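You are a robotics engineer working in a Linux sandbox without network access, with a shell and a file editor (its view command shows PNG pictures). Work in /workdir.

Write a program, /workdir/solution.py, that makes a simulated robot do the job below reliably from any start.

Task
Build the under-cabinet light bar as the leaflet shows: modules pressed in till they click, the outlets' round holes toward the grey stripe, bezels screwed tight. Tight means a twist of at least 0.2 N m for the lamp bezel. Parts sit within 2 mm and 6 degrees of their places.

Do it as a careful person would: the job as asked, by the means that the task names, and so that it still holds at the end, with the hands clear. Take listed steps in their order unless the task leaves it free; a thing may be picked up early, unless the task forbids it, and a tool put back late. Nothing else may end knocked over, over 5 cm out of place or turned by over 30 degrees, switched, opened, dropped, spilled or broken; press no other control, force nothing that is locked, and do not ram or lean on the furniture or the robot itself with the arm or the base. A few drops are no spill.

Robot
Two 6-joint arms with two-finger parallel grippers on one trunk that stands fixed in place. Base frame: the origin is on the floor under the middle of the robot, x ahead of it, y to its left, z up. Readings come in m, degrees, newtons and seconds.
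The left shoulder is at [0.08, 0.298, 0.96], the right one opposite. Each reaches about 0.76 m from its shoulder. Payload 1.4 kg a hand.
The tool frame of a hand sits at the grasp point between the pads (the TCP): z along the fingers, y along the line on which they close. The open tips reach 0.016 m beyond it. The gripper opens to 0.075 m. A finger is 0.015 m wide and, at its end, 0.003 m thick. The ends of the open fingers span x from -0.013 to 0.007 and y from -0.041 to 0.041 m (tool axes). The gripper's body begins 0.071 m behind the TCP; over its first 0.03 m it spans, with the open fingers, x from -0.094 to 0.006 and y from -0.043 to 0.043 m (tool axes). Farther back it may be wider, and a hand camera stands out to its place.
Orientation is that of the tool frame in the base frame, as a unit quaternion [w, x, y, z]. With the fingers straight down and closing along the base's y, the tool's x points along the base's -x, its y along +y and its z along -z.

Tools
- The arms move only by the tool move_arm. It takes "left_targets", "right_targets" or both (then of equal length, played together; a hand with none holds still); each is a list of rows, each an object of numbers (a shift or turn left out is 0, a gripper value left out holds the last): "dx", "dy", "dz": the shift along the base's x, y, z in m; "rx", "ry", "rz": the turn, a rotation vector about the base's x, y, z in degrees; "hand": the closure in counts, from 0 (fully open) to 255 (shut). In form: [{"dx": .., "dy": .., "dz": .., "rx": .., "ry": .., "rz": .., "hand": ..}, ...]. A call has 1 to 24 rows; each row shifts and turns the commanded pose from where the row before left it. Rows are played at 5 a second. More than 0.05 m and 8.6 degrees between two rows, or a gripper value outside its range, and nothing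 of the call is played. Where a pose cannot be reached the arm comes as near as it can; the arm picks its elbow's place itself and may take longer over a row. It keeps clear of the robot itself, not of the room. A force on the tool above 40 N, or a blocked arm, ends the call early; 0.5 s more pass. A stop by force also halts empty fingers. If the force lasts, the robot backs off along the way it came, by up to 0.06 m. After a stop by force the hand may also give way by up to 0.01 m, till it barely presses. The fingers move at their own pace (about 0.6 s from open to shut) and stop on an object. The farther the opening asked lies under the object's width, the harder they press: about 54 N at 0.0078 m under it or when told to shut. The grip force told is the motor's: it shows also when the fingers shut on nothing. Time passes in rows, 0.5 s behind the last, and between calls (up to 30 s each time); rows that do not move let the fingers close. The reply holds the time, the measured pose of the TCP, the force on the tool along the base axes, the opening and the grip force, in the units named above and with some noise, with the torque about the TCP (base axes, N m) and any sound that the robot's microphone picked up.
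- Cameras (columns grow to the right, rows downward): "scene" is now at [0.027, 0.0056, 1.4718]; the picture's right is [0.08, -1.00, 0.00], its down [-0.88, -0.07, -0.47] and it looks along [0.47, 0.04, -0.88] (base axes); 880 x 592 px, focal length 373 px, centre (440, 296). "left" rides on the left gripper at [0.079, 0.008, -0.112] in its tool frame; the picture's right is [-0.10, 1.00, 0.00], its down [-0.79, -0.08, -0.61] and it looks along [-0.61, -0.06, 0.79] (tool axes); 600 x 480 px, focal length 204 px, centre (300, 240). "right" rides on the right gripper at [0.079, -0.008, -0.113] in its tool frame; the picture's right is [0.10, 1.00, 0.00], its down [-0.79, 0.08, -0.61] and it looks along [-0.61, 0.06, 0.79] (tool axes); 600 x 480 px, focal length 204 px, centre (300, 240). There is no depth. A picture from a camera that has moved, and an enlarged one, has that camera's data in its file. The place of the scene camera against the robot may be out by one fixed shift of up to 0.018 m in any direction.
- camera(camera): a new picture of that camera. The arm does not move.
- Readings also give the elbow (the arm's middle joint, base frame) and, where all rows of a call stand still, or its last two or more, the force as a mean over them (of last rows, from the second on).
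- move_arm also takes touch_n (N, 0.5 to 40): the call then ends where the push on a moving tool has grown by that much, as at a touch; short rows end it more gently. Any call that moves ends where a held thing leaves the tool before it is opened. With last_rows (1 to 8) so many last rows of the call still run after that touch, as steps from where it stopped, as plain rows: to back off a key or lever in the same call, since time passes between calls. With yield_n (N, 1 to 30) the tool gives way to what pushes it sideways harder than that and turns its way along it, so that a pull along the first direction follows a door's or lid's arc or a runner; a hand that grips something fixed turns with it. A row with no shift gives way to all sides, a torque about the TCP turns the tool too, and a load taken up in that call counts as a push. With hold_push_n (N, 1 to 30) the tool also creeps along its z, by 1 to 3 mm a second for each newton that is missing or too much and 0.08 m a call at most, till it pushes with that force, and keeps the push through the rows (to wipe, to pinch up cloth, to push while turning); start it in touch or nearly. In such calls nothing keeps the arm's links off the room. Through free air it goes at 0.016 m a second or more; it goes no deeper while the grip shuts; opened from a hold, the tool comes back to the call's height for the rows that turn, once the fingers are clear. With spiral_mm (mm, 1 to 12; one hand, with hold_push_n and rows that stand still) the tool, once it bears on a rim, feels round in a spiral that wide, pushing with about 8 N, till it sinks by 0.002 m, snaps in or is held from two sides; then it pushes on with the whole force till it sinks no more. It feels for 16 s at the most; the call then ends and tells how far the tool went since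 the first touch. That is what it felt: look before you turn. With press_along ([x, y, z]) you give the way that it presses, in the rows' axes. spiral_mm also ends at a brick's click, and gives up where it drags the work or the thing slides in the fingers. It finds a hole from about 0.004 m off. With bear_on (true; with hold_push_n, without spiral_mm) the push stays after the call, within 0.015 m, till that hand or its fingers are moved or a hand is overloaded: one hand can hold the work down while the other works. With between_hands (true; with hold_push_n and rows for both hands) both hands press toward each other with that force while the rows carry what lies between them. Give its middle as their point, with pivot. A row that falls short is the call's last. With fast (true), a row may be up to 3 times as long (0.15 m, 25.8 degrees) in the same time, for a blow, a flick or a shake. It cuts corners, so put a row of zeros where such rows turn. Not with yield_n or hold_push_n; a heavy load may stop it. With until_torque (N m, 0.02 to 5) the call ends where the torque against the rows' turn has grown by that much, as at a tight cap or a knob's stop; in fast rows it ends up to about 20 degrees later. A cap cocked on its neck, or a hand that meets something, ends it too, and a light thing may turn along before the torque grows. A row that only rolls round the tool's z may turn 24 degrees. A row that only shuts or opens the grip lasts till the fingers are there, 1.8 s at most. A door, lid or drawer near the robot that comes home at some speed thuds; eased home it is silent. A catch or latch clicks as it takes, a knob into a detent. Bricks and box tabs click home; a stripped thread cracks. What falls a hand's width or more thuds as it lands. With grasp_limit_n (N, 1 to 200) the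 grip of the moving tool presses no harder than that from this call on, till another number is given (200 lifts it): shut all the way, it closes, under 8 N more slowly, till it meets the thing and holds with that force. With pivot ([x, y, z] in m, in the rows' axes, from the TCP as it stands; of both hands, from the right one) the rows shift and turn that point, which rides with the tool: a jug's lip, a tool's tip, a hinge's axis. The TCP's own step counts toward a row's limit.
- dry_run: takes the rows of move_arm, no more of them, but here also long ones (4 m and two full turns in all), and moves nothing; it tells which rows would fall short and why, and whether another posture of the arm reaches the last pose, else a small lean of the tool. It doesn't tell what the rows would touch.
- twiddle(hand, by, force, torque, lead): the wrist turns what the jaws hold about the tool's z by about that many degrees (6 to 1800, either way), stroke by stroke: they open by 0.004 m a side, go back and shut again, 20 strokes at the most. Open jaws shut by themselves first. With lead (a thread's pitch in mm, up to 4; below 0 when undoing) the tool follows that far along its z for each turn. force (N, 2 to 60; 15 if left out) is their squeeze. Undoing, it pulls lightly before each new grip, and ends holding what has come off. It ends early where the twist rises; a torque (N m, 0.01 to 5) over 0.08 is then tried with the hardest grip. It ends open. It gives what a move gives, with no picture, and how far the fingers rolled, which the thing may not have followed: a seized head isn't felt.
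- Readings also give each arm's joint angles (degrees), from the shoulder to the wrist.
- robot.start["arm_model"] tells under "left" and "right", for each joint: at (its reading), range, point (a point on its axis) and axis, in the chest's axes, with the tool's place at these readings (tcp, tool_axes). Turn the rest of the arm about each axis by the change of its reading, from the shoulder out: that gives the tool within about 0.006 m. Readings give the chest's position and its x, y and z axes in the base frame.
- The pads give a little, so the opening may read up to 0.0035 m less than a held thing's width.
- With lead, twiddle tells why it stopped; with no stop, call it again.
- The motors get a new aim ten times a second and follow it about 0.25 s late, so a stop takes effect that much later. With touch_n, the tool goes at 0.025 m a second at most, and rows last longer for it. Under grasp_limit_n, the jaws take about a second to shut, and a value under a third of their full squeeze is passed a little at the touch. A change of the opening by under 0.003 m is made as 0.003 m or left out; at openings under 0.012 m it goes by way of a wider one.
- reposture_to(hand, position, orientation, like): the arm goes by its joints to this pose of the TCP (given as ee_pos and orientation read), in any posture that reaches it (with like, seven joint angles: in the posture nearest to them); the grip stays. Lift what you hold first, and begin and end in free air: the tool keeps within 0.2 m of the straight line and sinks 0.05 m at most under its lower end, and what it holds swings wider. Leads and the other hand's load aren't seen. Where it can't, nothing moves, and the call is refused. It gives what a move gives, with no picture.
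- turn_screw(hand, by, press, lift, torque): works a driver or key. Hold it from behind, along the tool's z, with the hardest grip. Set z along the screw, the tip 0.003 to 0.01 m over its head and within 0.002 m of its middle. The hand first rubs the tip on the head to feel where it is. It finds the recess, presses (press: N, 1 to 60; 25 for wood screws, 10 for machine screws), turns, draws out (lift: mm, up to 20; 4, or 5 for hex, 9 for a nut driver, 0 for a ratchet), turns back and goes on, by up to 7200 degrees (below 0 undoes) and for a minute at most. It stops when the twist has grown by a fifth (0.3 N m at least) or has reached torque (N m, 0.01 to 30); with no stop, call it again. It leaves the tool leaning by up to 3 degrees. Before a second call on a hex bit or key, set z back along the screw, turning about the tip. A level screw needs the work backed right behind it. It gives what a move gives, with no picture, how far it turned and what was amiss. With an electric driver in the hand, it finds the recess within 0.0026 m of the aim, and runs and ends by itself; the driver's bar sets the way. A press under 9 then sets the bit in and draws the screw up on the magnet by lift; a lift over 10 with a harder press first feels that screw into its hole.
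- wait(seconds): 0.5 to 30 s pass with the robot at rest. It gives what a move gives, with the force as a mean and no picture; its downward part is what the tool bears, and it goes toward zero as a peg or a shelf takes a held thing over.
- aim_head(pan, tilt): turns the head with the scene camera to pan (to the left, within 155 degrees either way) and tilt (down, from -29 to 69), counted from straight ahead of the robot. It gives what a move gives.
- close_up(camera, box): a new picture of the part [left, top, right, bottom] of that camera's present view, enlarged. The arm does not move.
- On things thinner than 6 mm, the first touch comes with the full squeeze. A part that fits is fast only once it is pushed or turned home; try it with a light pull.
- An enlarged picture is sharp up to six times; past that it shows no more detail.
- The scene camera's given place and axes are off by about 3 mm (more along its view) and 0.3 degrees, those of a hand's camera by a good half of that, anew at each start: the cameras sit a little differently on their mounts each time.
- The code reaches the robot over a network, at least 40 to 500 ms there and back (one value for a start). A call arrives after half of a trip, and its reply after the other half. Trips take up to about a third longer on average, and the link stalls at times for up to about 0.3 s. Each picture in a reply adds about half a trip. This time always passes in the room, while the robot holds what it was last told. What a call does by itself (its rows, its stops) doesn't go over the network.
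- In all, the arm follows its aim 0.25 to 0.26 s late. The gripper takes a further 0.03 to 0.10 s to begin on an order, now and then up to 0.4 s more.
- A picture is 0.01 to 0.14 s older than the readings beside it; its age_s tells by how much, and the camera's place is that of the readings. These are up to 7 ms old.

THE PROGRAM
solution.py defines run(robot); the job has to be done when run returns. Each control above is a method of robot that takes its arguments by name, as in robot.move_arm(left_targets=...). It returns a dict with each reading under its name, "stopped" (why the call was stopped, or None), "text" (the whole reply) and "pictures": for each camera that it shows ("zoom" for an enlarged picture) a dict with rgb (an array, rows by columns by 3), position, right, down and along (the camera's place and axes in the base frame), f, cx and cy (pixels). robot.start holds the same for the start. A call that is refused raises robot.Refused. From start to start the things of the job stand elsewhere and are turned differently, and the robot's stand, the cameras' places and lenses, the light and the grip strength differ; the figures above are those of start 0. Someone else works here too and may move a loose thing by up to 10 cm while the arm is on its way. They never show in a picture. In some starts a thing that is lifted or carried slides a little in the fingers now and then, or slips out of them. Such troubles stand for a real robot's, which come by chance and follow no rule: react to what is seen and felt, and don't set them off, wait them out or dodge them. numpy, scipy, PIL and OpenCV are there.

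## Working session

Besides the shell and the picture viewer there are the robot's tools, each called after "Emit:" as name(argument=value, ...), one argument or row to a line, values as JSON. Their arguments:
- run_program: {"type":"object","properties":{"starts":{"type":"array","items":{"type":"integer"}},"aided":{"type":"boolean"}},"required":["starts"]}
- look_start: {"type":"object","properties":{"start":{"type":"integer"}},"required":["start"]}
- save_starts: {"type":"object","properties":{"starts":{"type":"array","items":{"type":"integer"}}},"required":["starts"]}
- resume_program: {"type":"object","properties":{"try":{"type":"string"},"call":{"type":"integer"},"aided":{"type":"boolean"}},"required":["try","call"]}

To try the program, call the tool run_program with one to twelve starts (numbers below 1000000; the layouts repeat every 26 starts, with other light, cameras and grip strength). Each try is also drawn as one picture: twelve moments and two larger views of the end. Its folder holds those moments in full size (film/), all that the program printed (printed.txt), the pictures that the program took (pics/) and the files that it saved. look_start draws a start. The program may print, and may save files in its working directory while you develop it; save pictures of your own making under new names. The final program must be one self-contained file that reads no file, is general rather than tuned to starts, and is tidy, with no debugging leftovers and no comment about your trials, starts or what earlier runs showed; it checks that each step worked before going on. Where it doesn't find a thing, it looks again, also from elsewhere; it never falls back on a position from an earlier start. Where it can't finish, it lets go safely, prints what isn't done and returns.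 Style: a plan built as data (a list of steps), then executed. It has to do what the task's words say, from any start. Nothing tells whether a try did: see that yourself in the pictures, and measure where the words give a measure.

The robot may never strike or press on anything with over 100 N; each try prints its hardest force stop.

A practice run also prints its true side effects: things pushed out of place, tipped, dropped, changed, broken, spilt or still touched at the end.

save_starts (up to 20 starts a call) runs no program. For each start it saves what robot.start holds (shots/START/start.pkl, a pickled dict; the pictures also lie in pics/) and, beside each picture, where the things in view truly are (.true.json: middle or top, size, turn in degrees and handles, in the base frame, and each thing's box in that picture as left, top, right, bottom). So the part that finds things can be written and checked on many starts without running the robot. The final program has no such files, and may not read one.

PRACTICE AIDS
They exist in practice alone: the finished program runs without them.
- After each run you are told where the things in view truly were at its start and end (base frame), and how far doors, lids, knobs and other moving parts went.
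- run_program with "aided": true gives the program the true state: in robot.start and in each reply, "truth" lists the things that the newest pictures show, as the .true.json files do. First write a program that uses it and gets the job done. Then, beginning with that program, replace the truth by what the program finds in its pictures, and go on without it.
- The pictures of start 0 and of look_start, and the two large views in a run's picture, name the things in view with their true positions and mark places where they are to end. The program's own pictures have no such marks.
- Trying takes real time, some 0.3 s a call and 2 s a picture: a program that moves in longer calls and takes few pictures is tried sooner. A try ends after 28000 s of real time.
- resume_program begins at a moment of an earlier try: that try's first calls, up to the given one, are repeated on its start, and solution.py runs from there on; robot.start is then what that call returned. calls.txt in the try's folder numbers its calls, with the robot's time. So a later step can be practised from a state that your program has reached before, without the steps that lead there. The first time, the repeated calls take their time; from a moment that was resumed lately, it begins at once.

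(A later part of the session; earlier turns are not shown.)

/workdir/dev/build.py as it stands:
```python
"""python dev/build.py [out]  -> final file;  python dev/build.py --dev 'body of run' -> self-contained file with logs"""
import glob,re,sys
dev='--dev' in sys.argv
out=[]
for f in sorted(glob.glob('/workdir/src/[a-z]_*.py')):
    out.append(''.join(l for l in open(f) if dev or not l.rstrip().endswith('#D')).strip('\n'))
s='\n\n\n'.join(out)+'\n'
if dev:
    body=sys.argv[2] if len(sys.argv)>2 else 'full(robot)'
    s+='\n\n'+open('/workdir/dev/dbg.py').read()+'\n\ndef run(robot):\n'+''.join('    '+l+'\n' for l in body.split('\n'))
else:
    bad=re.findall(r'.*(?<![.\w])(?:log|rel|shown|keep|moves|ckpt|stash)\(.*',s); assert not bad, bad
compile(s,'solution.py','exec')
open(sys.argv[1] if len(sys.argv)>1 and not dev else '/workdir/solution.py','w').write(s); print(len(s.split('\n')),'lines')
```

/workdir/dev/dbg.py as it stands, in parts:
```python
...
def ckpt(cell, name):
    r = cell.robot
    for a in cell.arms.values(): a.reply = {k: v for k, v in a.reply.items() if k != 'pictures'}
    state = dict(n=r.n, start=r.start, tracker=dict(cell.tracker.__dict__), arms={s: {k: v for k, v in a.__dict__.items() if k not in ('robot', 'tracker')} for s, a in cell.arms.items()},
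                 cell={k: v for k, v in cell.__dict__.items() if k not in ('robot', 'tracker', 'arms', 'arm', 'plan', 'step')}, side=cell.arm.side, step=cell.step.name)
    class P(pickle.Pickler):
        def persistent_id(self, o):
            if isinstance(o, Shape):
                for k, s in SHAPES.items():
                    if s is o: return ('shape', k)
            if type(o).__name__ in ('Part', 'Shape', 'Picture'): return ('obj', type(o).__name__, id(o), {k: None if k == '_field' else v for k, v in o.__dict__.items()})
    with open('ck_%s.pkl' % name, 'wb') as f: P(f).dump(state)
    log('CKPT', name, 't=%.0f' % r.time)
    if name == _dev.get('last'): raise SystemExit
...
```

Emit:
run_program(
  starts=[21,47,10,17],
  aided=true,
)

```text
start 21: the program ran to its end; ended at 39 s after 30 calls; force stops 0; side effects: none; picture: runs/047_start21/film.png
truly, at the start (base frame, m): reflector middle [0.482, 0.122, 0.746], turned -116.0 degrees; frosted lens middle [0.728, 0.101, 0.746], turned 33.0 degrees; reflector middle [0.46, 0.04, 0.746], turned 17.0 degrees; frosted lens middle [0.482, -0.306, 0.746], turned -36.0 degrees; reflector middle [0.466, -0.12, 0.746], turned 135.0 degrees; frosted lens middle [0.481, -0.21, 0.746], turned -40.0 degrees; end cover middle [0.781, -0.27, 0.755], turned -109.0 degrees; end cover middle [0.374, 0.065, 0.755], turned -121.0 degrees; lamp module middle [0.774, 0.264, 0.75], turned 94.0 degrees; lamp bezel middle [0.743, -0.076, 0.759], turned 4.0 degrees; lamp module middle [0.507, 0.217, 0.75], turned -33.0 degrees; lamp bezel middle [0.426, 0.211, 0.759], turned 156.0 degrees; lamp module middle [0.542, 0.292, 0.75], turned 138.0 degrees; lamp bezel middle [0.747, 0.009, 0.759],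 turned 1.0 degrees; outlet module middle [0.362, -0.198, 0.756], turned -92.0 degrees; outlet module middle [0.436, -0.043, 0.756], turned 135.0 degrees
truly, at the end (base frame, m): reflector middle [0.482, 0.122, 0.746], turned -116.0 degrees; frosted lens middle [0.728, 0.101, 0.746], turned 33.0 degrees; reflector middle [0.46, 0.04, 0.746], turned 17.0 degrees; frosted lens middle [0.482, -0.306, 0.746], turned -36.0 degrees; reflector middle [0.466, -0.12, 0.746], turned 135.0 degrees; frosted lens middle [0.481, -0.21, 0.746], turned -40.0 degrees; end cover middle [0.781, -0.27, 0.755], turned -109.0 degrees; end cover middle [0.374, 0.065, 0.755], turned -121.0 degrees; lamp module middle [0.774, 0.264, 0.75], turned 94.0 degrees; lamp bezel middle [0.743, -0.076, 0.759], turned 4.0 degrees; lamp module middle [0.507, 0.217, 0.75], turned -33.0 degrees; lamp bezel middle [0.426, 0.211, 0.759], turned 156.0 degrees; lamp module middle [0.542, 0.292, 0.75], turned 138.0 degrees; lamp bezel middle [0.747, 0.009, 0.759], turned 1.0 degrees; outlet module middle [0.362, -0.198, 0.756], turned -92.0 degrees; outlet module middle [0.436, -0.043, 0.756], turned 135.0 degrees

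start 47: the program ran to its end; ended at 41 s after 30 calls; force stops 0; side effects: none; picture: runs/047_start47/film.png
truly, at the start (base frame, m): reflector middle [0.482, 0.122, 0.746], turned -116.0 degrees; frosted lens middle [0.728, 0.101, 0.746], turned 33.0 degrees; reflector middle [0.46, 0.04, 0.746], turned 17.0 degrees; frosted lens middle [0.482, -0.306, 0.746], turned -36.0 degrees; reflector middle [0.466, -0.12, 0.746], turned 135.0 degrees; frosted lens middle [0.481, -0.21, 0.746], turned -40.0 degrees; end cover middle [0.781, -0.271, 0.755], turned -109.0 degrees; end cover middle [0.374, 0.065, 0.755], turned -121.0 degrees; lamp module middle [0.774, 0.263, 0.75], turned 94.0 degrees; lamp bezel middle [0.743, -0.076, 0.759], turned 4.0 degrees; lamp module middle [0.507, 0.217, 0.75], turned -33.0 degrees; lamp bezel middle [0.426, 0.211, 0.759], turned 156.0 degrees; lamp module middle [0.542, 0.292, 0.75], turned 138.0 degrees; lamp bezel middle [0.747, 0.009, 0.759], turned 1.0 degrees; outlet module middle [0.362, -0.198, 0.756], turned -92.0 degrees; outlet module middle [0.436, -0.043, 0.756], turned 135.0 degrees
truly, at the end (base frame, m): reflector middle [0.482, 0.122, 0.746], turned -116.0 degrees; frosted lens middle [0.728, 0.101, 0.746], turned 33.0 degrees; reflector middle [0.46, 0.04, 0.746], turned 17.0 degrees; frosted lens middle [0.482, -0.306, 0.746], turned -36.0 degrees; reflector middle [0.466, -0.12, 0.746], turned 135.0 degrees; frosted lens middle [0.481, -0.21, 0.746], turned -40.0 degrees; end cover middle [0.781, -0.271, 0.755], turned -109.0 degrees; end cover middle [0.374, 0.065, 0.755], turned -121.0 degrees; lamp module middle [0.774, 0.263, 0.75], turned 94.0 degrees; lamp bezel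 middle [0.743, -0.076, 0.759], turned 4.0 degrees; lamp module middle [0.507, 0.217, 0.75], turned -33.0 degrees; lamp bezel middle [0.426, 0.211, 0.759], turned 156.0 degrees; lamp module middle [0.542, 0.292, 0.75], turned 138.0 degrees; lamp bezel middle [0.747, 0.009, 0.759], turned 1.0 degrees; outlet module middle [0.362, -0.198, 0.756], turned -92.0 degrees; outlet module middle [0.436, -0.043, 0.756], turned 135.0 degrees

start 10: the program ran to its end; ended at 36 s after 30 calls; force stops 0; side effects: none; picture: runs/047_start10/film.png
truly, at the start (base frame, m): reflector middle [0.455, -0.077, 0.746], turned 36.0 degrees; frosted lens middle [0.679, -0.235, 0.746], turned 166.0 degrees; reflector middle [0.443, 0.024, 0.746], turned -179.0 degrees; frosted lens middle [0.376, -0.152, 0.746], turned -19.0 degrees; reflector middle [0.467, -0.24, 0.746], turned -130.0 degrees; frosted lens middle [0.458, -0.164, 0.746], turned -80.0 degrees; end cover middle [0.464, -0.347, 0.755], turned 137.0 degrees; end cover middle [0.353, 0.188, 0.755], turned -35.0 degrees; lamp module middle [0.433, 0.22, 0.75], turned -37.0 degrees; lamp bezel middle [0.764, 0.196, 0.759], turned -109.0 degrees; lamp module middle [0.328, 0.061, 0.75], turned 130.0 degrees; lamp bezel middle [0.674, 0.088, 0.759], turned -80.0 degrees; lamp module middle [0.409, 0.368, 0.75], turned 167.0 degrees; lamp bezel middle [0.679, -0.004, 0.759], turned -75.0 degrees; outlet module middle [0.687, -0.093, 0.756], turned -111.0 degrees; outlet module middle [0.477, 0.096, 0.756], turned 141.0 degrees
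truly, at the end (base frame, m): reflector middle [0.455, -0.077, 0.746], turned 36.0 degrees; frosted lens middle [0.679, -0.235, 0.746], turned 166.0 degrees; reflector middle [0.443, 0.024, 0.746], turned -179.0 degrees; frosted lens middle [0.376, -0.152, 0.746], turned -19.0 degrees; reflector middle [0.467, -0.24, 0.746], turned -130.0 degrees; frosted lens middle [0.458, -0.164, 0.746], turned -80.0 degrees; end cover middle [0.464, -0.347, 0.755], turned 137.0 degrees; end cover middle [0.353, 0.188, 0.755], turned -35.0 degrees; lamp module middle [0.433, 0.22, 0.75], turned -37.0 degrees; lamp bezel middle [0.764, 0.196, 0.759], turned -109.0 degrees; lamp module middle [0.328, 0.061, 0.75], turned 130.0 degrees; lamp bezel middle [0.674, 0.088, 0.759], turned -80.0 degrees; lamp module middle [0.409, 0.368, 0.75], turned 167.0 degrees; lamp bezel middle [0.679, -0.004, 0.759], turned -75.0 degrees; outlet module middle [0.687, -0.093, 0.756], turned -111.0 degrees; outlet module middle [0.477, 0.096, 0.756], turned 141.0 degrees

start 17: the program ran to its end; ended at 39 s after 30 calls; force stops 0; side effects: none; picture: runs/047_start17/film.png
truly, at the start (base frame, m): reflector middle [0.511, 0.244, 0.746], turned 70.0 degrees; frosted lens middle [0.458, -0.074, 0.746], turned -169.0 degrees; reflector middle [0.432, 0.012, 0.746], turned -31.0 degrees; frosted lens middle [0.327, -0.065, 0.746], turned 26.0 degrees; reflector middle [0.677, -0.026, 0.746], turned 10.0 degrees; frosted lens middle [0.423, -0.163, 0.746], turned 2.0 degrees; end cover middle [0.395, -0.359, 0.755], turned -60.0 degrees; end cover middle [0.488, 0.054, 0.755], turned -3.0 degrees; lamp module middle [0.768, 0.246, 0.75], turned 127.0 degrees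; lamp bezel middle [0.712, 0.137, 0.759], turned -83.0 degrees; lamp module middle [0.344, 0.117, 0.75], turned 137.0 degrees; lamp bezel middle [0.712, 0.052, 0.759], turned -78.0 degrees; lamp module middle [0.432, 0.165, 0.75], turned 91.0 degrees; lamp bezel middle [0.773, -0.334, 0.759], turned -4.0 degrees; outlet module middle [0.691, -0.264, 0.756], turned 175.0 degrees; outlet module middle [0.582, -0.35, 0.756], turned 152.0 degrees
truly, at the end (base frame, m): reflector middle [0.511, 0.244, 0.746], turned 70.0 degrees; frosted lens middle [0.458, -0.074, 0.746], turned -169.0 degrees; reflector middle [0.432, 0.012, 0.746], turned -31.0 degrees; frosted lens middle [0.327, -0.065, 0.746], turned 26.0 degrees; reflector middle [0.677, -0.026, 0.746], turned 10.0 degrees; frosted lens middle [0.423, -0.163, 0.746], turned 2.0 degrees; end cover middle [0.395, -0.359, 0.755], turned -60.0 degrees; end cover middle [0.488, 0.054, 0.755], turned -3.0 degrees; lamp module middle [0.768, 0.246, 0.75], turned 127.0 degrees; lamp bezel middle [0.712, 0.137, 0.759], turned -83.0 degrees; lamp module middle [0.344, 0.117, 0.75], turned 137.0 degrees; lamp bezel middle [0.712, 0.052, 0.759], turned -78.0 degrees; lamp module middle [0.432, 0.165, 0.75], turned 91.0 degrees; lamp bezel middle [0.773, -0.334, 0.759], turned -4.0 degrees; outlet module middle [0.691, -0.264, 0.756], turned 175.0 degrees; outlet module middle [0.582, -0.35, 0.756], turned 152.0 degrees
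```

```bash
cd /workdir; tail -20 runs/047_start21/out.txt | cut -c1-220
```

```text
  23 calibrated {'left': np.int64(6), 'right': np.int64(6)} [625.5  20.9   0.2] [-5.9 -5.7 -4.5  0.2 -0.1  0.3]
  30 head: bar 0.92 0.92 [624.6  21.1   0.1] [624.6  21.    0.1]
  30 survey 19 usb(695,-279) switch(557,-254) lamp(541,293) lamp(505,218) lamp(775,265) cover(781,-270)? cover(372,65) outlet(360,-198) outlet(435,-42) reflector(464,-119) reflector(458,40) reflector(481,122) lens(480,-2
Traceback (most recent call last):
  File "solution.py", line 2959, in run
    c.build()
    ~~~~~~~^^
  File "solution.py", line 2712, in build
    self.regain()
    ~~~~~~~~~~~^^
  File "solution.py", line 2808, in regain
    if not self.done and not self.troubles: ckpt(self, 0)  #D
                                            ~~~~^^^^^^^^^
  File "solution.py", line 2892, in ckpt
    with open('ck_%s.pkl' % name, 'wb') as f: P(f).dump(state)
                                              ~~~~~~~~~^^^^^^^
_pickle.PicklingError: Can't pickle <class '<run_path>.Trouble'>: import of module '<run_path>' failed
```

```bash
cd /workdir && sed -i "s/if k not in ('robot', 'tracker', 'arms', 'arm', 'plan', 'step')}/if k not in ('robot', 'tracker', 'arms', 'arm', 'plan', 'step', 'setbacks') and not callable(v)}/" dev/dbg.py && grep -c "setbacks" dev/dbg.py && python dev/build.py --dev "$(cat /tmp/body.py)"
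```

```text
1
2991 lines
```

Emit:
run_program(
  starts=[21,47,10,17],
  aided=true,
)

```text
start 21: the program ran to its end; ended at 394 s after 265 calls; force stops 0; side effects: none; picture: runs/048_start21/film.png
truly, at the start (base frame, m): reflector middle [0.482, 0.122, 0.746], turned -116.0 degrees; frosted lens middle [0.728, 0.101, 0.746], turned 33.0 degrees; reflector middle [0.46, 0.04, 0.746], turned 17.0 degrees; frosted lens middle [0.482, -0.306, 0.746], turned -36.0 degrees; reflector middle [0.466, -0.12, 0.746], turned 135.0 degrees; frosted lens middle [0.481, -0.21, 0.746], turned -40.0 degrees; end cover middle [0.781, -0.27, 0.755], turned -109.0 degrees; end cover middle [0.374, 0.065, 0.755], turned -121.0 degrees; lamp module middle [0.774, 0.264, 0.75], turned 94.0 degrees; lamp bezel middle [0.743, -0.076, 0.759], turned 4.0 degrees; lamp module middle [0.507, 0.217, 0.75], turned -33.0 degrees; lamp bezel middle [0.426, 0.211, 0.759], turned 156.0 degrees; lamp module middle [0.542, 0.292, 0.75], turned 138.0 degrees; lamp bezel middle [0.747, 0.009, 0.759], turned 1.0 degrees; outlet module middle [0.362, -0.198, 0.756], turned -92.0 degrees; outlet module middle [0.436, -0.043, 0.756], turned 135.0 degrees
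truly, at the end (base frame, m): reflector middle [0.482, 0.122, 0.746], turned -116.0 degrees; frosted lens middle [0.728, 0.101, 0.746], turned 33.0 degrees; reflector middle [0.46, 0.04, 0.746], turned 17.0 degrees; frosted lens middle [0.482, -0.306, 0.746], turned -36.0 degrees; reflector middle [0.466, -0.12, 0.746], turned 135.0 degrees; frosted lens middle [0.481, -0.21, 0.746], turned -40.0 degrees; end cover middle [0.781, -0.27, 0.755], turned -109.0 degrees; end cover middle [0.374, 0.065, 0.755], turned -121.0 degrees; lamp bezel middle [0.743, -0.076, 0.759], turned 4.0 degrees; lamp module middle [0.507, 0.217, 0.75], turned -33.0 degrees; lamp bezel middle [0.426, 0.211, 0.759], turned 156.0 degrees; lamp module middle [0.625, 0.02, 0.784], turned 109.0 degrees; lamp bezel middle [0.747, 0.009, 0.759], turned 1.0 degrees; outlet module middle [0.362, -0.198, 0.756], turned -92.0 degrees; outlet module middle [0.436, -0.043, 0.756], turned 135.0 degrees; charger module middle [0.625, -0.042, 0.768], turned -90.0 degrees

start 47: the program ran to its end; ended at 4519 s after 3266 calls; force stops 0; side effects: none; picture: runs/048_start47/film.png
truly, at the start (base frame, m): reflector middle [0.482, 0.122, 0.746], turned -116.0 degrees; frosted lens middle [0.728, 0.101, 0.746], turned 33.0 degrees; reflector middle [0.46, 0.04, 0.746], turned 17.0 degrees; frosted lens middle [0.482, -0.306, 0.746], turned -36.0 degrees; reflector middle [0.466, -0.12, 0.746], turned 135.0 degrees; frosted lens middle [0.481, -0.21, 0.746], turned -40.0 degrees; end cover middle [0.781, -0.271, 0.755], turned -109.0 degrees; end cover middle [0.374, 0.065, 0.755], turned -121.0 degrees; lamp module middle [0.774, 0.263, 0.75], turned 94.0 degrees;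 lamp bezel middle [0.743, -0.076, 0.759], turned 4.0 degrees; lamp module middle [0.507, 0.217, 0.75], turned -33.0 degrees; lamp bezel middle [0.426, 0.211, 0.759], turned 156.0 degrees; lamp module middle [0.542, 0.292, 0.75], turned 138.0 degrees; lamp bezel middle [0.747, 0.009, 0.759], turned 1.0 degrees; outlet module middle [0.362, -0.198, 0.756], turned -92.0 degrees; outlet module middle [0.436, -0.043, 0.756], turned 135.0 degrees
truly, at the end (base frame, m): reflector middle [0.482, 0.122, 0.746], turned -116.0 degrees; frosted lens middle [0.728, 0.101, 0.746], turned 33.0 degrees; reflector middle [0.46, 0.04, 0.746], turned 17.0 degrees; frosted lens middle [0.482, -0.306, 0.746], turned -36.0 degrees; reflector middle [0.466, -0.12, 0.746], turned 135.0 degrees; frosted lens middle [0.481, -0.21, 0.746], turned -40.0 degrees; end cover middle [0.81, -0.333, 0.755], turned -108.0 degrees; end cover middle [0.374, 0.065, 0.755], turned -121.0 degrees; lamp module middle [0.774, 0.263, 0.75], turned 94.0 degrees; lamp bezel middle [0.743, -0.076, 0.759], turned 4.0 degrees; lamp module middle [0.507, 0.217, 0.75], turned -33.0 degrees; lamp bezel middle [0.426, 0.211, 0.759], turned 156.0 degrees; lamp module middle [0.542, 0.292, 0.75], turned 138.0 degrees; lamp bezel middle [0.747, 0.009, 0.759], turned 1.0 degrees; outlet module middle [0.362, -0.198, 0.756], turned -92.0 degrees; outlet module middle [0.436, -0.043, 0.756], turned 135.0 degrees

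start 10: the program ran to its end; ended at 384 s after 261 calls; force stops 0; side effects: none; picture: runs/048_start10/film.png
truly, at the start (base frame, m): reflector middle [0.455, -0.077, 0.746], turned 36.0 degrees; frosted lens middle [0.679, -0.235, 0.746], turned 166.0 degrees; reflector middle [0.443, 0.024, 0.746], turned -179.0 degrees; frosted lens middle [0.376, -0.152, 0.746], turned -19.0 degrees; reflector middle [0.467, -0.24, 0.746], turned -130.0 degrees; frosted lens middle [0.458, -0.164, 0.746], turned -80.0 degrees; end cover middle [0.464, -0.347, 0.755], turned 137.0 degrees; end cover middle [0.353, 0.188, 0.755], turned -35.0 degrees; lamp module middle [0.433, 0.22, 0.75], turned -37.0 degrees; lamp bezel middle [0.764, 0.196, 0.759], turned -109.0 degrees; lamp module middle [0.328, 0.061, 0.75], turned 130.0 degrees; lamp bezel middle [0.674, 0.088, 0.759], turned -80.0 degrees; lamp module middle [0.409, 0.368, 0.75], turned 167.0 degrees; lamp bezel middle [0.679, -0.004, 0.759], turned -75.0 degrees; outlet module middle [0.687, -0.093, 0.756], turned -111.0 degrees; outlet module middle [0.477, 0.096, 0.756], turned 141.0 degrees
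truly, at the end (base frame, m): reflector middle [0.455, -0.077, 0.746], turned 36.0 degrees; frosted lens middle [0.679, -0.235, 0.746], turned 166.0 degrees; reflector middle [0.443, 0.024, 0.746], turned -179.0 degrees; frosted lens middle [0.376, -0.152, 0.746], turned -19.0 degrees; reflector middle [0.467, -0.24, 0.746], turned -130.0 degrees; frosted lens middle [0.458, -0.164, 0.746], turned -80.0 degrees; end cover middle [0.464, -0.347, 0.755], turned 137.0 degrees; end cover middle [0.353, 0.188, 0.755], turned -35.0 degrees; lamp module middle [0.433, 0.22, 0.75], turned -37.0 degrees; lamp bezel middle [0.764, 0.196, 0.759], turned -109.0 degrees; lamp module middle [0.328, 0.061, 0.75], turned 130.0 degrees; lamp bezel middle [0.674, 0.088, 0.759], turned -80.0 degrees; lamp module middle [0.409, 0.368, 0.75], turned 167.0 degrees; lamp bezel middle [0.679, -0.004, 0.759], turned -75.0 degrees; outlet module middle [0.575, 0.032, 0.768], turned -91.0 degrees; outlet module middle [0.575, 0.08, 0.768], turned -91.0 degrees

start 17: the program ran to its end; ended at 389 s after 262 calls; force stops 0; side effects: none; picture: runs/048_start17/film.png
truly, at the start (base frame, m): reflector middle [0.511, 0.244, 0.746], turned 70.0 degrees; frosted lens middle [0.458, -0.074, 0.746], turned -169.0 degrees; reflector middle [0.432, 0.012, 0.746], turned -31.0 degrees; frosted lens middle [0.327, -0.065, 0.746], turned 26.0 degrees; reflector middle [0.677, -0.026, 0.746], turned 10.0 degrees; frosted lens middle [0.423, -0.163, 0.746], turned 2.0 degrees; end cover middle [0.395, -0.359, 0.755], turned -60.0 degrees; end cover middle [0.488, 0.054, 0.755], turned -3.0 degrees; lamp module middle [0.768, 0.246, 0.75], turned 127.0 degrees;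 lamp bezel middle [0.712, 0.137, 0.759], turned -83.0 degrees; lamp module middle [0.344, 0.117, 0.75], turned 137.0 degrees; lamp bezel middle [0.712, 0.052, 0.759], turned -78.0 degrees; lamp module middle [0.432, 0.165, 0.75], turned 91.0 degrees; lamp bezel middle [0.773, -0.334, 0.759], turned -4.0 degrees; outlet module middle [0.691, -0.264, 0.756], turned 175.0 degrees; outlet module middle [0.582, -0.35, 0.756], turned 152.0 degrees
truly, at the end (base frame, m): reflector middle [0.511, 0.244, 0.746], turned 70.0 degrees; frosted lens middle [0.458, -0.074, 0.746], turned -169.0 degrees; reflector middle [0.432, 0.012, 0.746], turned -31.0 degrees; frosted lens middle [0.327, -0.065, 0.746], turned 26.0 degrees; reflector middle [0.677, -0.026, 0.746], turned 10.0 degrees; frosted lens middle [0.423, -0.163, 0.746], turned 2.0 degrees; end cover middle [0.395, -0.359, 0.755], turned -60.0 degrees; end cover middle [0.506, 0.119, 0.755], turned -3.0 degrees; lamp module middle [0.768, 0.246, 0.75], turned 127.0 degrees; lamp bezel middle [0.712, 0.137, 0.759], turned -83.0 degrees; lamp module middle [0.344, 0.117, 0.75], turned 137.0 degrees; lamp bezel middle [0.712, 0.052, 0.759], turned -78.0 degrees; lamp module middle [0.432, 0.165, 0.75], turned 91.0 degrees; lamp bezel middle [0.773, -0.334, 0.759], turned -4.0 degrees; outlet module middle [0.574, 0.032, 0.768], turned -90.0 degrees; outlet module middle [0.574, 0.08, 0.768], turned -89.0 degrees
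```

```bash
cd /workdir; grep -v "stray?\|examine\|  far 0\|settle\|  look " runs/048_start21/out.txt | cut -c1-200 | tail -120
```

```text
  23 calibrated {'left': np.int64(6), 'right': np.int64(6)} [625.2  20.3   0.2] [-5.4 -5.5 -4.6  0.2 -0.1  0.3]
  30 head: bar 0.91 0.91 [624.4  20.4   0. ] [624.4  20.4   0. ]
  30 survey 19 usb(694,-280) switch(558,-255) lamp(541,293) lamp(505,217) lamp(774,265) cover(779,-270)? cover(372,63) outlet(360,-199) outlet(435,-42) reflector(464,-120) reflector(458,39) reflector(
  30 CKPT 0 t=37
  30 ===== USB module
  30 choose usb [ 694.1 -280.7  150. ] right [ 24.4  56.  180.   51.    0.    0. ]
  36   sighted usb [-2.1 -1.  -0.   0.  -0.  -0.5] facing 1.00
  45   shut 34.0
  47   mount cost 18.4 of 24.9 held [-2.9 -0.2  0.7 -0.3  0.2 -0. ]
  47   lead [ 0.7 -0.7  0. ] [10.3  2.9]
  55   bear [-2.6  2.  21.   4.9  4.7 -0.2] [ 0.  0. -3.]
  56   bear [ 0.2 -1.3 21.1  4.7  4.6 -0.7] [ 1.2 -1.  -3. ]
  57   bear [ 2.6 -3.7 15.8  4.5  4.4 -1.1] [ 1.9 -1.3 -3. ]
  58   bear [-0.4 -0.4  4.2  1.1  1.  -0.1] [ 0.  0. -3.]
  59   sunk [-0.6 -0.1  1.4 -0.6  0.2 -0.1] 0.0
  60   sunk [-0.6 -0.2  1.4 -0.5  0.2  0. ] 0.0
  63   in? [-1.4 -0.1  1.2 -0.9  0.2  0.1]
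  64   press 8 [ 0.  0. -8.] [-5.6, -2.4, 9.7] [-0.7 -0.2 -0.7] 0
  65   ** stopped in row 4 (right hand): the arm was blocked; the commanded pose is now the measured one
  70   sits [-0.7  0.1  1.1  0.1 -0.2 -0.1]
  78   tips on [180  45] [-0.2  0.1  1.3]
  79   press 8 [ 0.  0. -8.] [-2.2, -0.8, 9.2] [-1.  -0.5 -0.3] 0
  80   ** stopped in row 4 (right hand): the arm was blocked (hand on something outside); the commanded pose is now the measured one
USB module: the usb hasn't clicked
  81 CKPT t1 t=119
  94 head: bar 0.86 0.86 [624.1  19.9   0. ] [624.1  19.9   0. ]
  94 survey 18 switch(558,-255) lamp(774,263) lamp(541,291) lamp(505,216) cover(780,-270)? cover(373,64) outlet(361,-198) outlet(435,-43) reflector(465,-120) reflector(480,121) reflector(458,39) lens(
  94 ===== USB module
 101   sits [ 1.8  1.1  2.2 -0.5 -0.7  0.4]
 105   sits [ 1.9  1.2  2.2 -0.5 -0.7  0.4]
 109   sits [ 0.1 -0.3  0.9  0.  -0.4  0.1]
 111   sits [-0.1 -0.4  0.8 -0.  -0.2 -0.1]
 120   tips on [180  45] [ 0.7 -0.5  1.3]
 121   press 8 [ 0.  0. -8.] [-8.7, -4.9, 11.5] [-0.1  0.1 -0.6] 0
 122   ** stopped in row 4 (right hand): the arm was blocked (hand on something outside); the commanded pose is now the measured one
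USB module: the usb hasn't clicked
 123 CKPT t2 t=184
 136 head: bar 0.86 0.86 [624.1  20.    0. ] [624.1  20.    0. ]
 136 survey 18 switch(558,-255) lamp(541,291) lamp(774,263) lamp(505,216) cover(780,-270)? cover(373,64) outlet(361,-198) outlet(435,-42) reflector(465,-120) reflector(480,121) reflector(458,39) lens(
 136 ===== USB module
 143   sits [-0.4 -0.1  0.9 -0.1 -0.1  0.9]
 145   sits [-0.3 -0.   0.9  0.  -0.1  0.8]
 156   tips on [180  45] [ 0.2 -0.5  0.9]
 157   press 8 [ 0.  0. -8.] [-9.5, -5.4, 11.5] [ 0.2 -0.6 -0.8] 0
 158   press 12 [  0.   0. -12.] [-8.2, -4.1, 16.4] [-1.  -1.  -1.7] 0
 159   ** heard: snap
 159   ** stopped in row 4 (right hand): the arm was blocked (hand on something outside); the commanded pose is now the measured one
USB module: done
 160 CKPT 1 t=242
 160 ===== switch
 160 choose switch [ 558.5 -255.6   94.9] right [ 11.9  56.  270.   18.    0.    0. ]
 166   sighted switch [-0.   0.  -0.   0.   0.  -1.1] facing 1.00
 171   shut 40.9
 173   mount cost 1018.6 of 12.9 held [ 1.7 -0.3 -0.3  0.4  0.6 -0.1]
 181   set down [-2.2  1.3  0.4  0.3  0.3 -0.4]
 182 choose switch [ 366.  -109.6   69.6] right [ 7.7 56.   0.  45.   0.   0. ]
 187   sighted switch [-0.6  1.2 -0.   0.   0.  -2.3] facing 1.00
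 192   shut 34.0
 194   mount cost 6.6 of 16.7 held [-1.4 -0.1  0.6  0.2 -0.1 -0.6]
 194   lead [ 0.7 -0.7  0. ] [7.4 3.2]
 202   bear [-5.1  4.5 21.3  4.9  5.1 -0.1] [ 0.  0. -3.]
 203   bear [ 0.4 -2.2 15.8  5.2  4.7 -0.9] [ 1.2 -1.1 -3. ]
 204   bear [-1.   0.5  1.9  0.8  0.9 -0.2] [ 0.  0. -3.]
 205   sunk [-0.2 -1.   0.9  0.2  0.1 -0.3] 0.0
 208   in? [ 1.1 -0.1  0.8  0.3  0.2  0.7]
 209   press 8 [ 0.  0. -8.] [-3.7, -1.9, 8.9] [-0.9  0.  -1. ] 0
 210   press 12 [  0.   0. -12.] [-5.0, -1.9, 15.0] [-1.7 -0.5 -1.9] 0
 211   press 16 [  2.2   0.8 -16. ] [-5.9, -2.5, 18.8] [-1.9 -0.1 -2.1] 0
 212   ** heard: snap
 212   press 19 [  4.4   1.7 -19. ] [-11.2, -4.1, 21.5] [-2.1 -0.1 -3.4] 1
 218   sits [ 1.  -0.1 -0.4 -0.1  0.2  0.1]
switch: done
 218 CKPT 2 t=324
 218 ===== middle lamp
 218 choose lamp [541.1 291.9   0. ] left [ 5.2 54.   0.  45.   0.   0. ]
 227   sighted lamp [-1.   2.1 -0.1  0.   0.   0. ] facing 1.00
 231   shut 37.6
 233   mount cost 5.3 of 12.5 held [ 0.7  0.  -1.1  0.4  0.4 -0.2]
 233   lead [ 0.9 -0.4 -0. ] [2.]
 241   bear [-1.8 -0.7  5.   2.9  5.9 -0.2] [ 0.  0. -3.]
 242   bear [ 0.3 -0.5  4.8  2.7  5.7 -0.1] [ 1.6 -0.2 -3. ]
 243   bear [ 0.7 -1.   5.1  2.9  5.7 -0.2] [ 2.1 -0.9 -3. ]
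 244   bear [ 1.  -0.4  5.1  2.9  5.7  0.1] [ 2.9 -0.9 -3. ]
 245   bear [ 0.9 -2.   5.6  2.8  5.7 -0.2] [ 3.3 -1.7 -3. ]
 246   bear [2.3 2.  5.5 3.  5.8 0.1] [ 4.4 -0.6 -3. ]
 247   bear [ 0.7 -1.3  3.9  0.2  0.2 -0.1] [ 1.2 -0.2 -3. ]
 248   sunk [ 0.7 -2.2  2.8 -0.1  0.1 -0.1] 0.0
 249   sunk [ 0.7 -2.2  2.8 -0.1  0.1 -0.1] 0.0
 252   in? [ 1.  -0.   3.7 -0.2 -0.1 -0. ]
 253   press 8 [ 0.  0. -8.] [0.7, -1.0, 11.7] [-0.7 -0.9 -0.6] 0
 254   press 12 [  1.1  -0.5 -12. ] [-0.2, -0.4, 15.7] [-1.4 -0.7 -2.9] 0
 255   press 16 [  5.   -2.5 -16. ] [-4.0, 1.2, 17.2] [-1.3 -1.2 -3.4] 0
 256   press 19 [  8.5  -4.2 -19. ] [-8.9, 5.1, 20.3] [-1.2 -1.  -4.1] 0
 257   ** heard: snap
 257   press 22 [ 11.6  -5.7 -21.5] [-11.2, 5.7, 22.5] [-0.3 -0.9 -7.1] 1
 263   sits [ 0.3  0.   0.3 -0.1  0.1  0. ]
middle lamp: done
 263 CKPT 3 t=390
Traceback (most recent call last):
  File "solution.py", line 2984, in run
    c.push_home('lamp', seat, 0, mode)
    ~~~~~~~~~~~^^^^^^^^^^^^^^^^^^^^^^^
  File "solution.py", line 2509, in push_home
    self.look_at_work(arm)
    ~~~~~~~~~~~~~~~~~^^^^^
  File "solution.py", line 2371, in look_at_work
    picture, part, housing = self.look(arm, span, wide=True)
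                             ~~~~~~~~~^^^^^^^^^^^^^^^^^^^^^^
  File "solution.py", line 1955, in look
    tracker, corners = self.tracker, self.tracker.shape.corners
                                     ^^^^^^^^^^^^^^^^^^^^^^^^^^
AttributeError: 'NoneType' object has no attribute 'corners'
```

```bash
cd /workdir && grep -v "stray?\|examine\|  far 0\|settle\|  look " runs/048_start47/out.txt | cut -c1-200 | head -90; grep -v "^ *[0-9]" runs/048_start47/out.txt
```

```text
  23 calibrated {'left': np.int64(6), 'right': np.int64(5)} [625.4  20.4   0. ] [ 5.5 -7.4  1.4  0.2  0.1  0.1]
  30 head: bar 0.93 0.93 [625.4  20.5   0.1] [625.4  20.5   0.1]
  30 survey 19 usb(695,-279) lamp(507,217) lamp(542,292) lamp(775,263) reflector(466,-120) reflector(460,40) reflector(482,121) lens(481,-209) lens(482,-305) lens(729,102) bezel(744,-75) bezel(747,9) 
  30 CKPT 0 t=39
  30 ===== USB module
  30 choose usb [ 695.5 -279.8  150. ] right [ 26.1  56.  180.   54.    0.    0. ]
  36   sighted usb [-8.2 -0.8 -0.  -0.   0.  -8.9] facing 1.00
USB module: the right hand doesn't come to rest where it should
  54 CKPT t1 t=95
  67 head: bar 0.93 0.93 [624.   20.5  -0. ] [624.   20.5  -0. ]
  67 survey 17 usb(697,-284) lamp(506,217) lamp(541,292) lamp(774,263) reflector(464,-119) reflector(480,122) reflector(458,40) lens(480,-209) lens(481,-305) lens(727,101) bezel(741,-76) bezel(745,8) 
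  67 survey 1 usb(697,-284) lamp(506,217) lamp(541,292) lamp(774,263) reflector(464,-119) reflector(480,122) reflector(458,40) lens(480,-209) lens(481,-305) lens(727,101) bezel(741,-76) bezel(745,8) b
  67 ===== USB module
  67 choose usb [ 697.9 -284.1  142.5] right [ 26.9  75.  247.5  54.   -5.    0. ]
  70   ** stopped in row 21 (right hand): the arm was blocked; the commanded pose is now the measured one
USB module: the right arm was stopped: stopped in row 21 (right hand): the arm was blocked; the commanded pose is now the measured one
  70 CKPT t2 t=142
  81 head: bar 0.93 0.93 [624.   20.5  -0. ] [624.   20.5  -0. ]
  81 survey 17 usb(698,-284) lamp(506,217) lamp(541,292) lamp(774,263) reflector(464,-119) reflector(458,40) reflector(480,122) lens(480,-209) lens(481,-305) lens(727,101) bezel(741,-76) bezel(745,8) 
  81 survey 1 usb(698,-284) lamp(506,217) lamp(541,292) lamp(774,263) reflector(464,-119) reflector(458,40) reflector(480,122) lens(480,-209) lens(481,-305) lens(727,101) bezel(741,-76) bezel(745,8) b
  81 ===== USB module
  81 choose usb [ 698.9 -284.1  142.5] right [ 26.9  75.  247.5  54.   -5.    0. ]
  86   sighted usb [-1.1  0.4 -0.   0.   0.  -0.7] facing 1.00
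  94   shut 40.7
  96   mount cost 2035.1 of 25.2 held [-1.   1.5 -3.2  6.6  0.7 -2.6]
 105   set down [-0.2  1.1 -0.4 -0.1  0.2  0.4]
 106 choose usb [337.3 -12.9 130.4] left [ 21.  56. 180.   0.   0.   0.]
 115   sighted usb [-5.2  7.1 -0.   0.   0.   0.1] facing 1.00
 122   shut 34.0
 124   mount cost 1018.5 of 25.0 held [ 0.5 -0.5 -0.8  0.3  0.   0.1]
 132   set down [ 1.1  0.6  0.9  0.2 -0.2 -0.2]
 133 choose usb [336.8 -11.6 129.8] left [ 21.  56. 180.   0.   0.   0.]
 138   sighted usb [ 2.4 -1.3 -0.   0.   0.  -0.1] facing 1.00
 142   shut 34.0
 144   mount cost 1018.5 of 28.0 held [-0.4 -0.5 -0.4  0.1 -0.  -0.2]
 152   set down [ 3.4  0.9  0.7  0.2 -0.5  0.1]
 153 choose usb [335.1 -10.  130.1] left [ 21.  56. 180.   0.   0.   0.]
 158   sighted usb [ 1.1 -0.9 -0.   0.   0.  -0. ] facing 1.00
 162   shut 34.0
 164   mount cost 1018.5 of 31.0 held [ 1.7 -0.5  1.4  0.   0.3  0.1]
 172   set down [ 3.1  0.2  0.8 -0.  -0.2 -0. ]
 173 choose usb [335.8  -9.8 130. ] left [ 21.  56. 180.   0.   0.   0.]
 178   sighted usb [ 0.9 -0.3 -0.   0.   0.   0.2] facing 1.00
 182   shut 34.0
 184   mount cost 1018.5 of 34.0 held [-0.5 -0.5  0.2 -0.3  0.1  0.3]
 192   set down [ 0.8 -0.5  0.6 -0.2 -0.1  0.1]
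 193 choose usb [337.9 -11.  130.1] left [ 21.  56. 180.   0.   0.   0.]
 198   sighted usb [ 1.7 -0.5 -0.   0.   0.  -0.1] facing 1.00
 202   shut 34.0
 204   mount cost 1018.5 of 37.0 held [-0.5 -0.4  0.2 -0.1 -0.1  0.1]
 212   set down [ 2.7  0.4  0.8  0.1 -0.5 -0.1]
 213 choose usb [336.  -10.2 129.9] left [ 21.  56. 180.   0.   0.   0.]
 218   sighted usb [ 1.1 -0.5 -0.   0.   0.   0.1] facing 1.00
 222   shut 34.0
 224   mount cost 1018.5 of 40.0 held [ 0.9 -0.4  1.5 -0.   0.1 -0.3]
 232   set down [0.8 0.3 0.7 0.2 0.  0.3]
 233 choose usb [337.3 -11.6 130.3] left [ 21.  56. 180.   0.   0.   0.]
 238   sighted usb [ 1.2 -1.  -0.   0.   0.   0.1] facing 1.00
 242   shut 34.0
 244   mount cost 1018.5 of 43.0 held [ 1.  -0.4 -0.2 -0.1  0.1  0.1]
 252   set down [ 1.5  1.2  0.6  0.1 -0.3 -0.1]
 253 choose usb [336.1 -11.6 129.9] left [ 21.  56. 180.   0.   0.   0.]
 258   sighted usb [ 1.1 -0.7 -0.   0.   0.  -0.2] facing 1.00
 262   shut 34.0
 264   mount cost 1018.5 of 46.0 held [ 2.6 -0.2  0.7  0.5  0.6 -0. ]
 272   set down [ 2.6  0.8  0.6  0.1 -0.2 -0. ]
 273 choose usb [335.7 -10.5 130. ] left [ 21.  56. 180.   0.   0.   0.]
 278   sighted usb [ 0.7  0.1 -0.   0.   0.   0.1] facing 1.00
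 282   shut 34.0
 284   mount cost 1018.5 of 49.0 held [ 1.4 -0.3  1.6 -0.   0.3 -0. ]
 292   set down [ 1.6  0.9  0.8  0.2 -0.6 -0.2]
 293 choose usb [336.3 -11.3 129.8] left [ 21.  56. 180.   0.   0.   0.]
 298   sighted usb [ 0.5  0.1 -0.   0.   0.  -0.1] facing 1.00
 302   shut 34.0
 304   mount cost 1018.5 of 52.0 held [ 0.5 -0.3  0.2  0.2 -0.1 -0.1]
 312   set down [ 1.8  2.9  0.6  0.1 -0.2 -0. ]
 313 choose usb [334.6 -12.5 130. ] left [ 21.  56. 180.   0.   0.   0.]
 318   sighted usb [ 0.7 -0.4 -0.   0.   0.   0.2] facing 1.00
 322   shut 34.0
 324   mount cost 1018.5 of 55.0 held [ 0.  -0.3  0.7  0.  -0.1 -0.1]
 332   set down [ 3.3  0.4  0.9  0.1 -0.5 -0.2]
 333 choose usb [335.6  -9.7 129.8] left [ 21.  56. 180.   0.   0.   0.]
 338   sighted usb [ 0.7 -1.1 -0.   0.   0.   0.2] facing 1.00
 342   shut 34.0
 344   mount cost 1018.5 of 58.0 held [ 0.3 -0.2  1.1  0.2  0.2 -0.1]
 352   set down [ 1.6  0.8  0.5 -0.  -0.3 -0. ]
 353 choose usb [336.3 -11.3 130. ] left [ 21.  56. 180.   0.   0.   0.]
 358   sighted usb [ 0.2 -0.6 -0.   0.   0.   0.3] facing 1.00
 362   shut 34.0
 364   mount cost 1018.5 of 61.0 held [-0.1 -0.3  0.2 -0.1 -0.  -0. ]
USB module: the right hand doesn't come to rest where it should
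USB module: the right arm was stopped: stopped in row 21 (right hand): the arm was blocked; the commanded pose is now the measured one
USB module: no good hold on the usb was found
USB module: the right arm was stopped: stopped in row 5 (right hand): the held thing left the tool; the commanded pose is now the measured one
USB module: no good hold on the usb was found
USB module: no good hold on the usb was found
USB module: no good hold on the usb was found
USB module: the right arm was stopped: stopped in row 5 (right hand): the held thing left the tool; the commanded pose is now the measured one
USB module: no good hold on the usb was found
USB module: no good hold on the usb was found
USB module: no good hold on the usb was found
USB module: no good hold on the usb was found
USB module: the right arm was stopped: stopped in row 6 (right hand): the held thing left the tool; the commanded pose is now the measured one
USB module: no good hold on the usb was found
```

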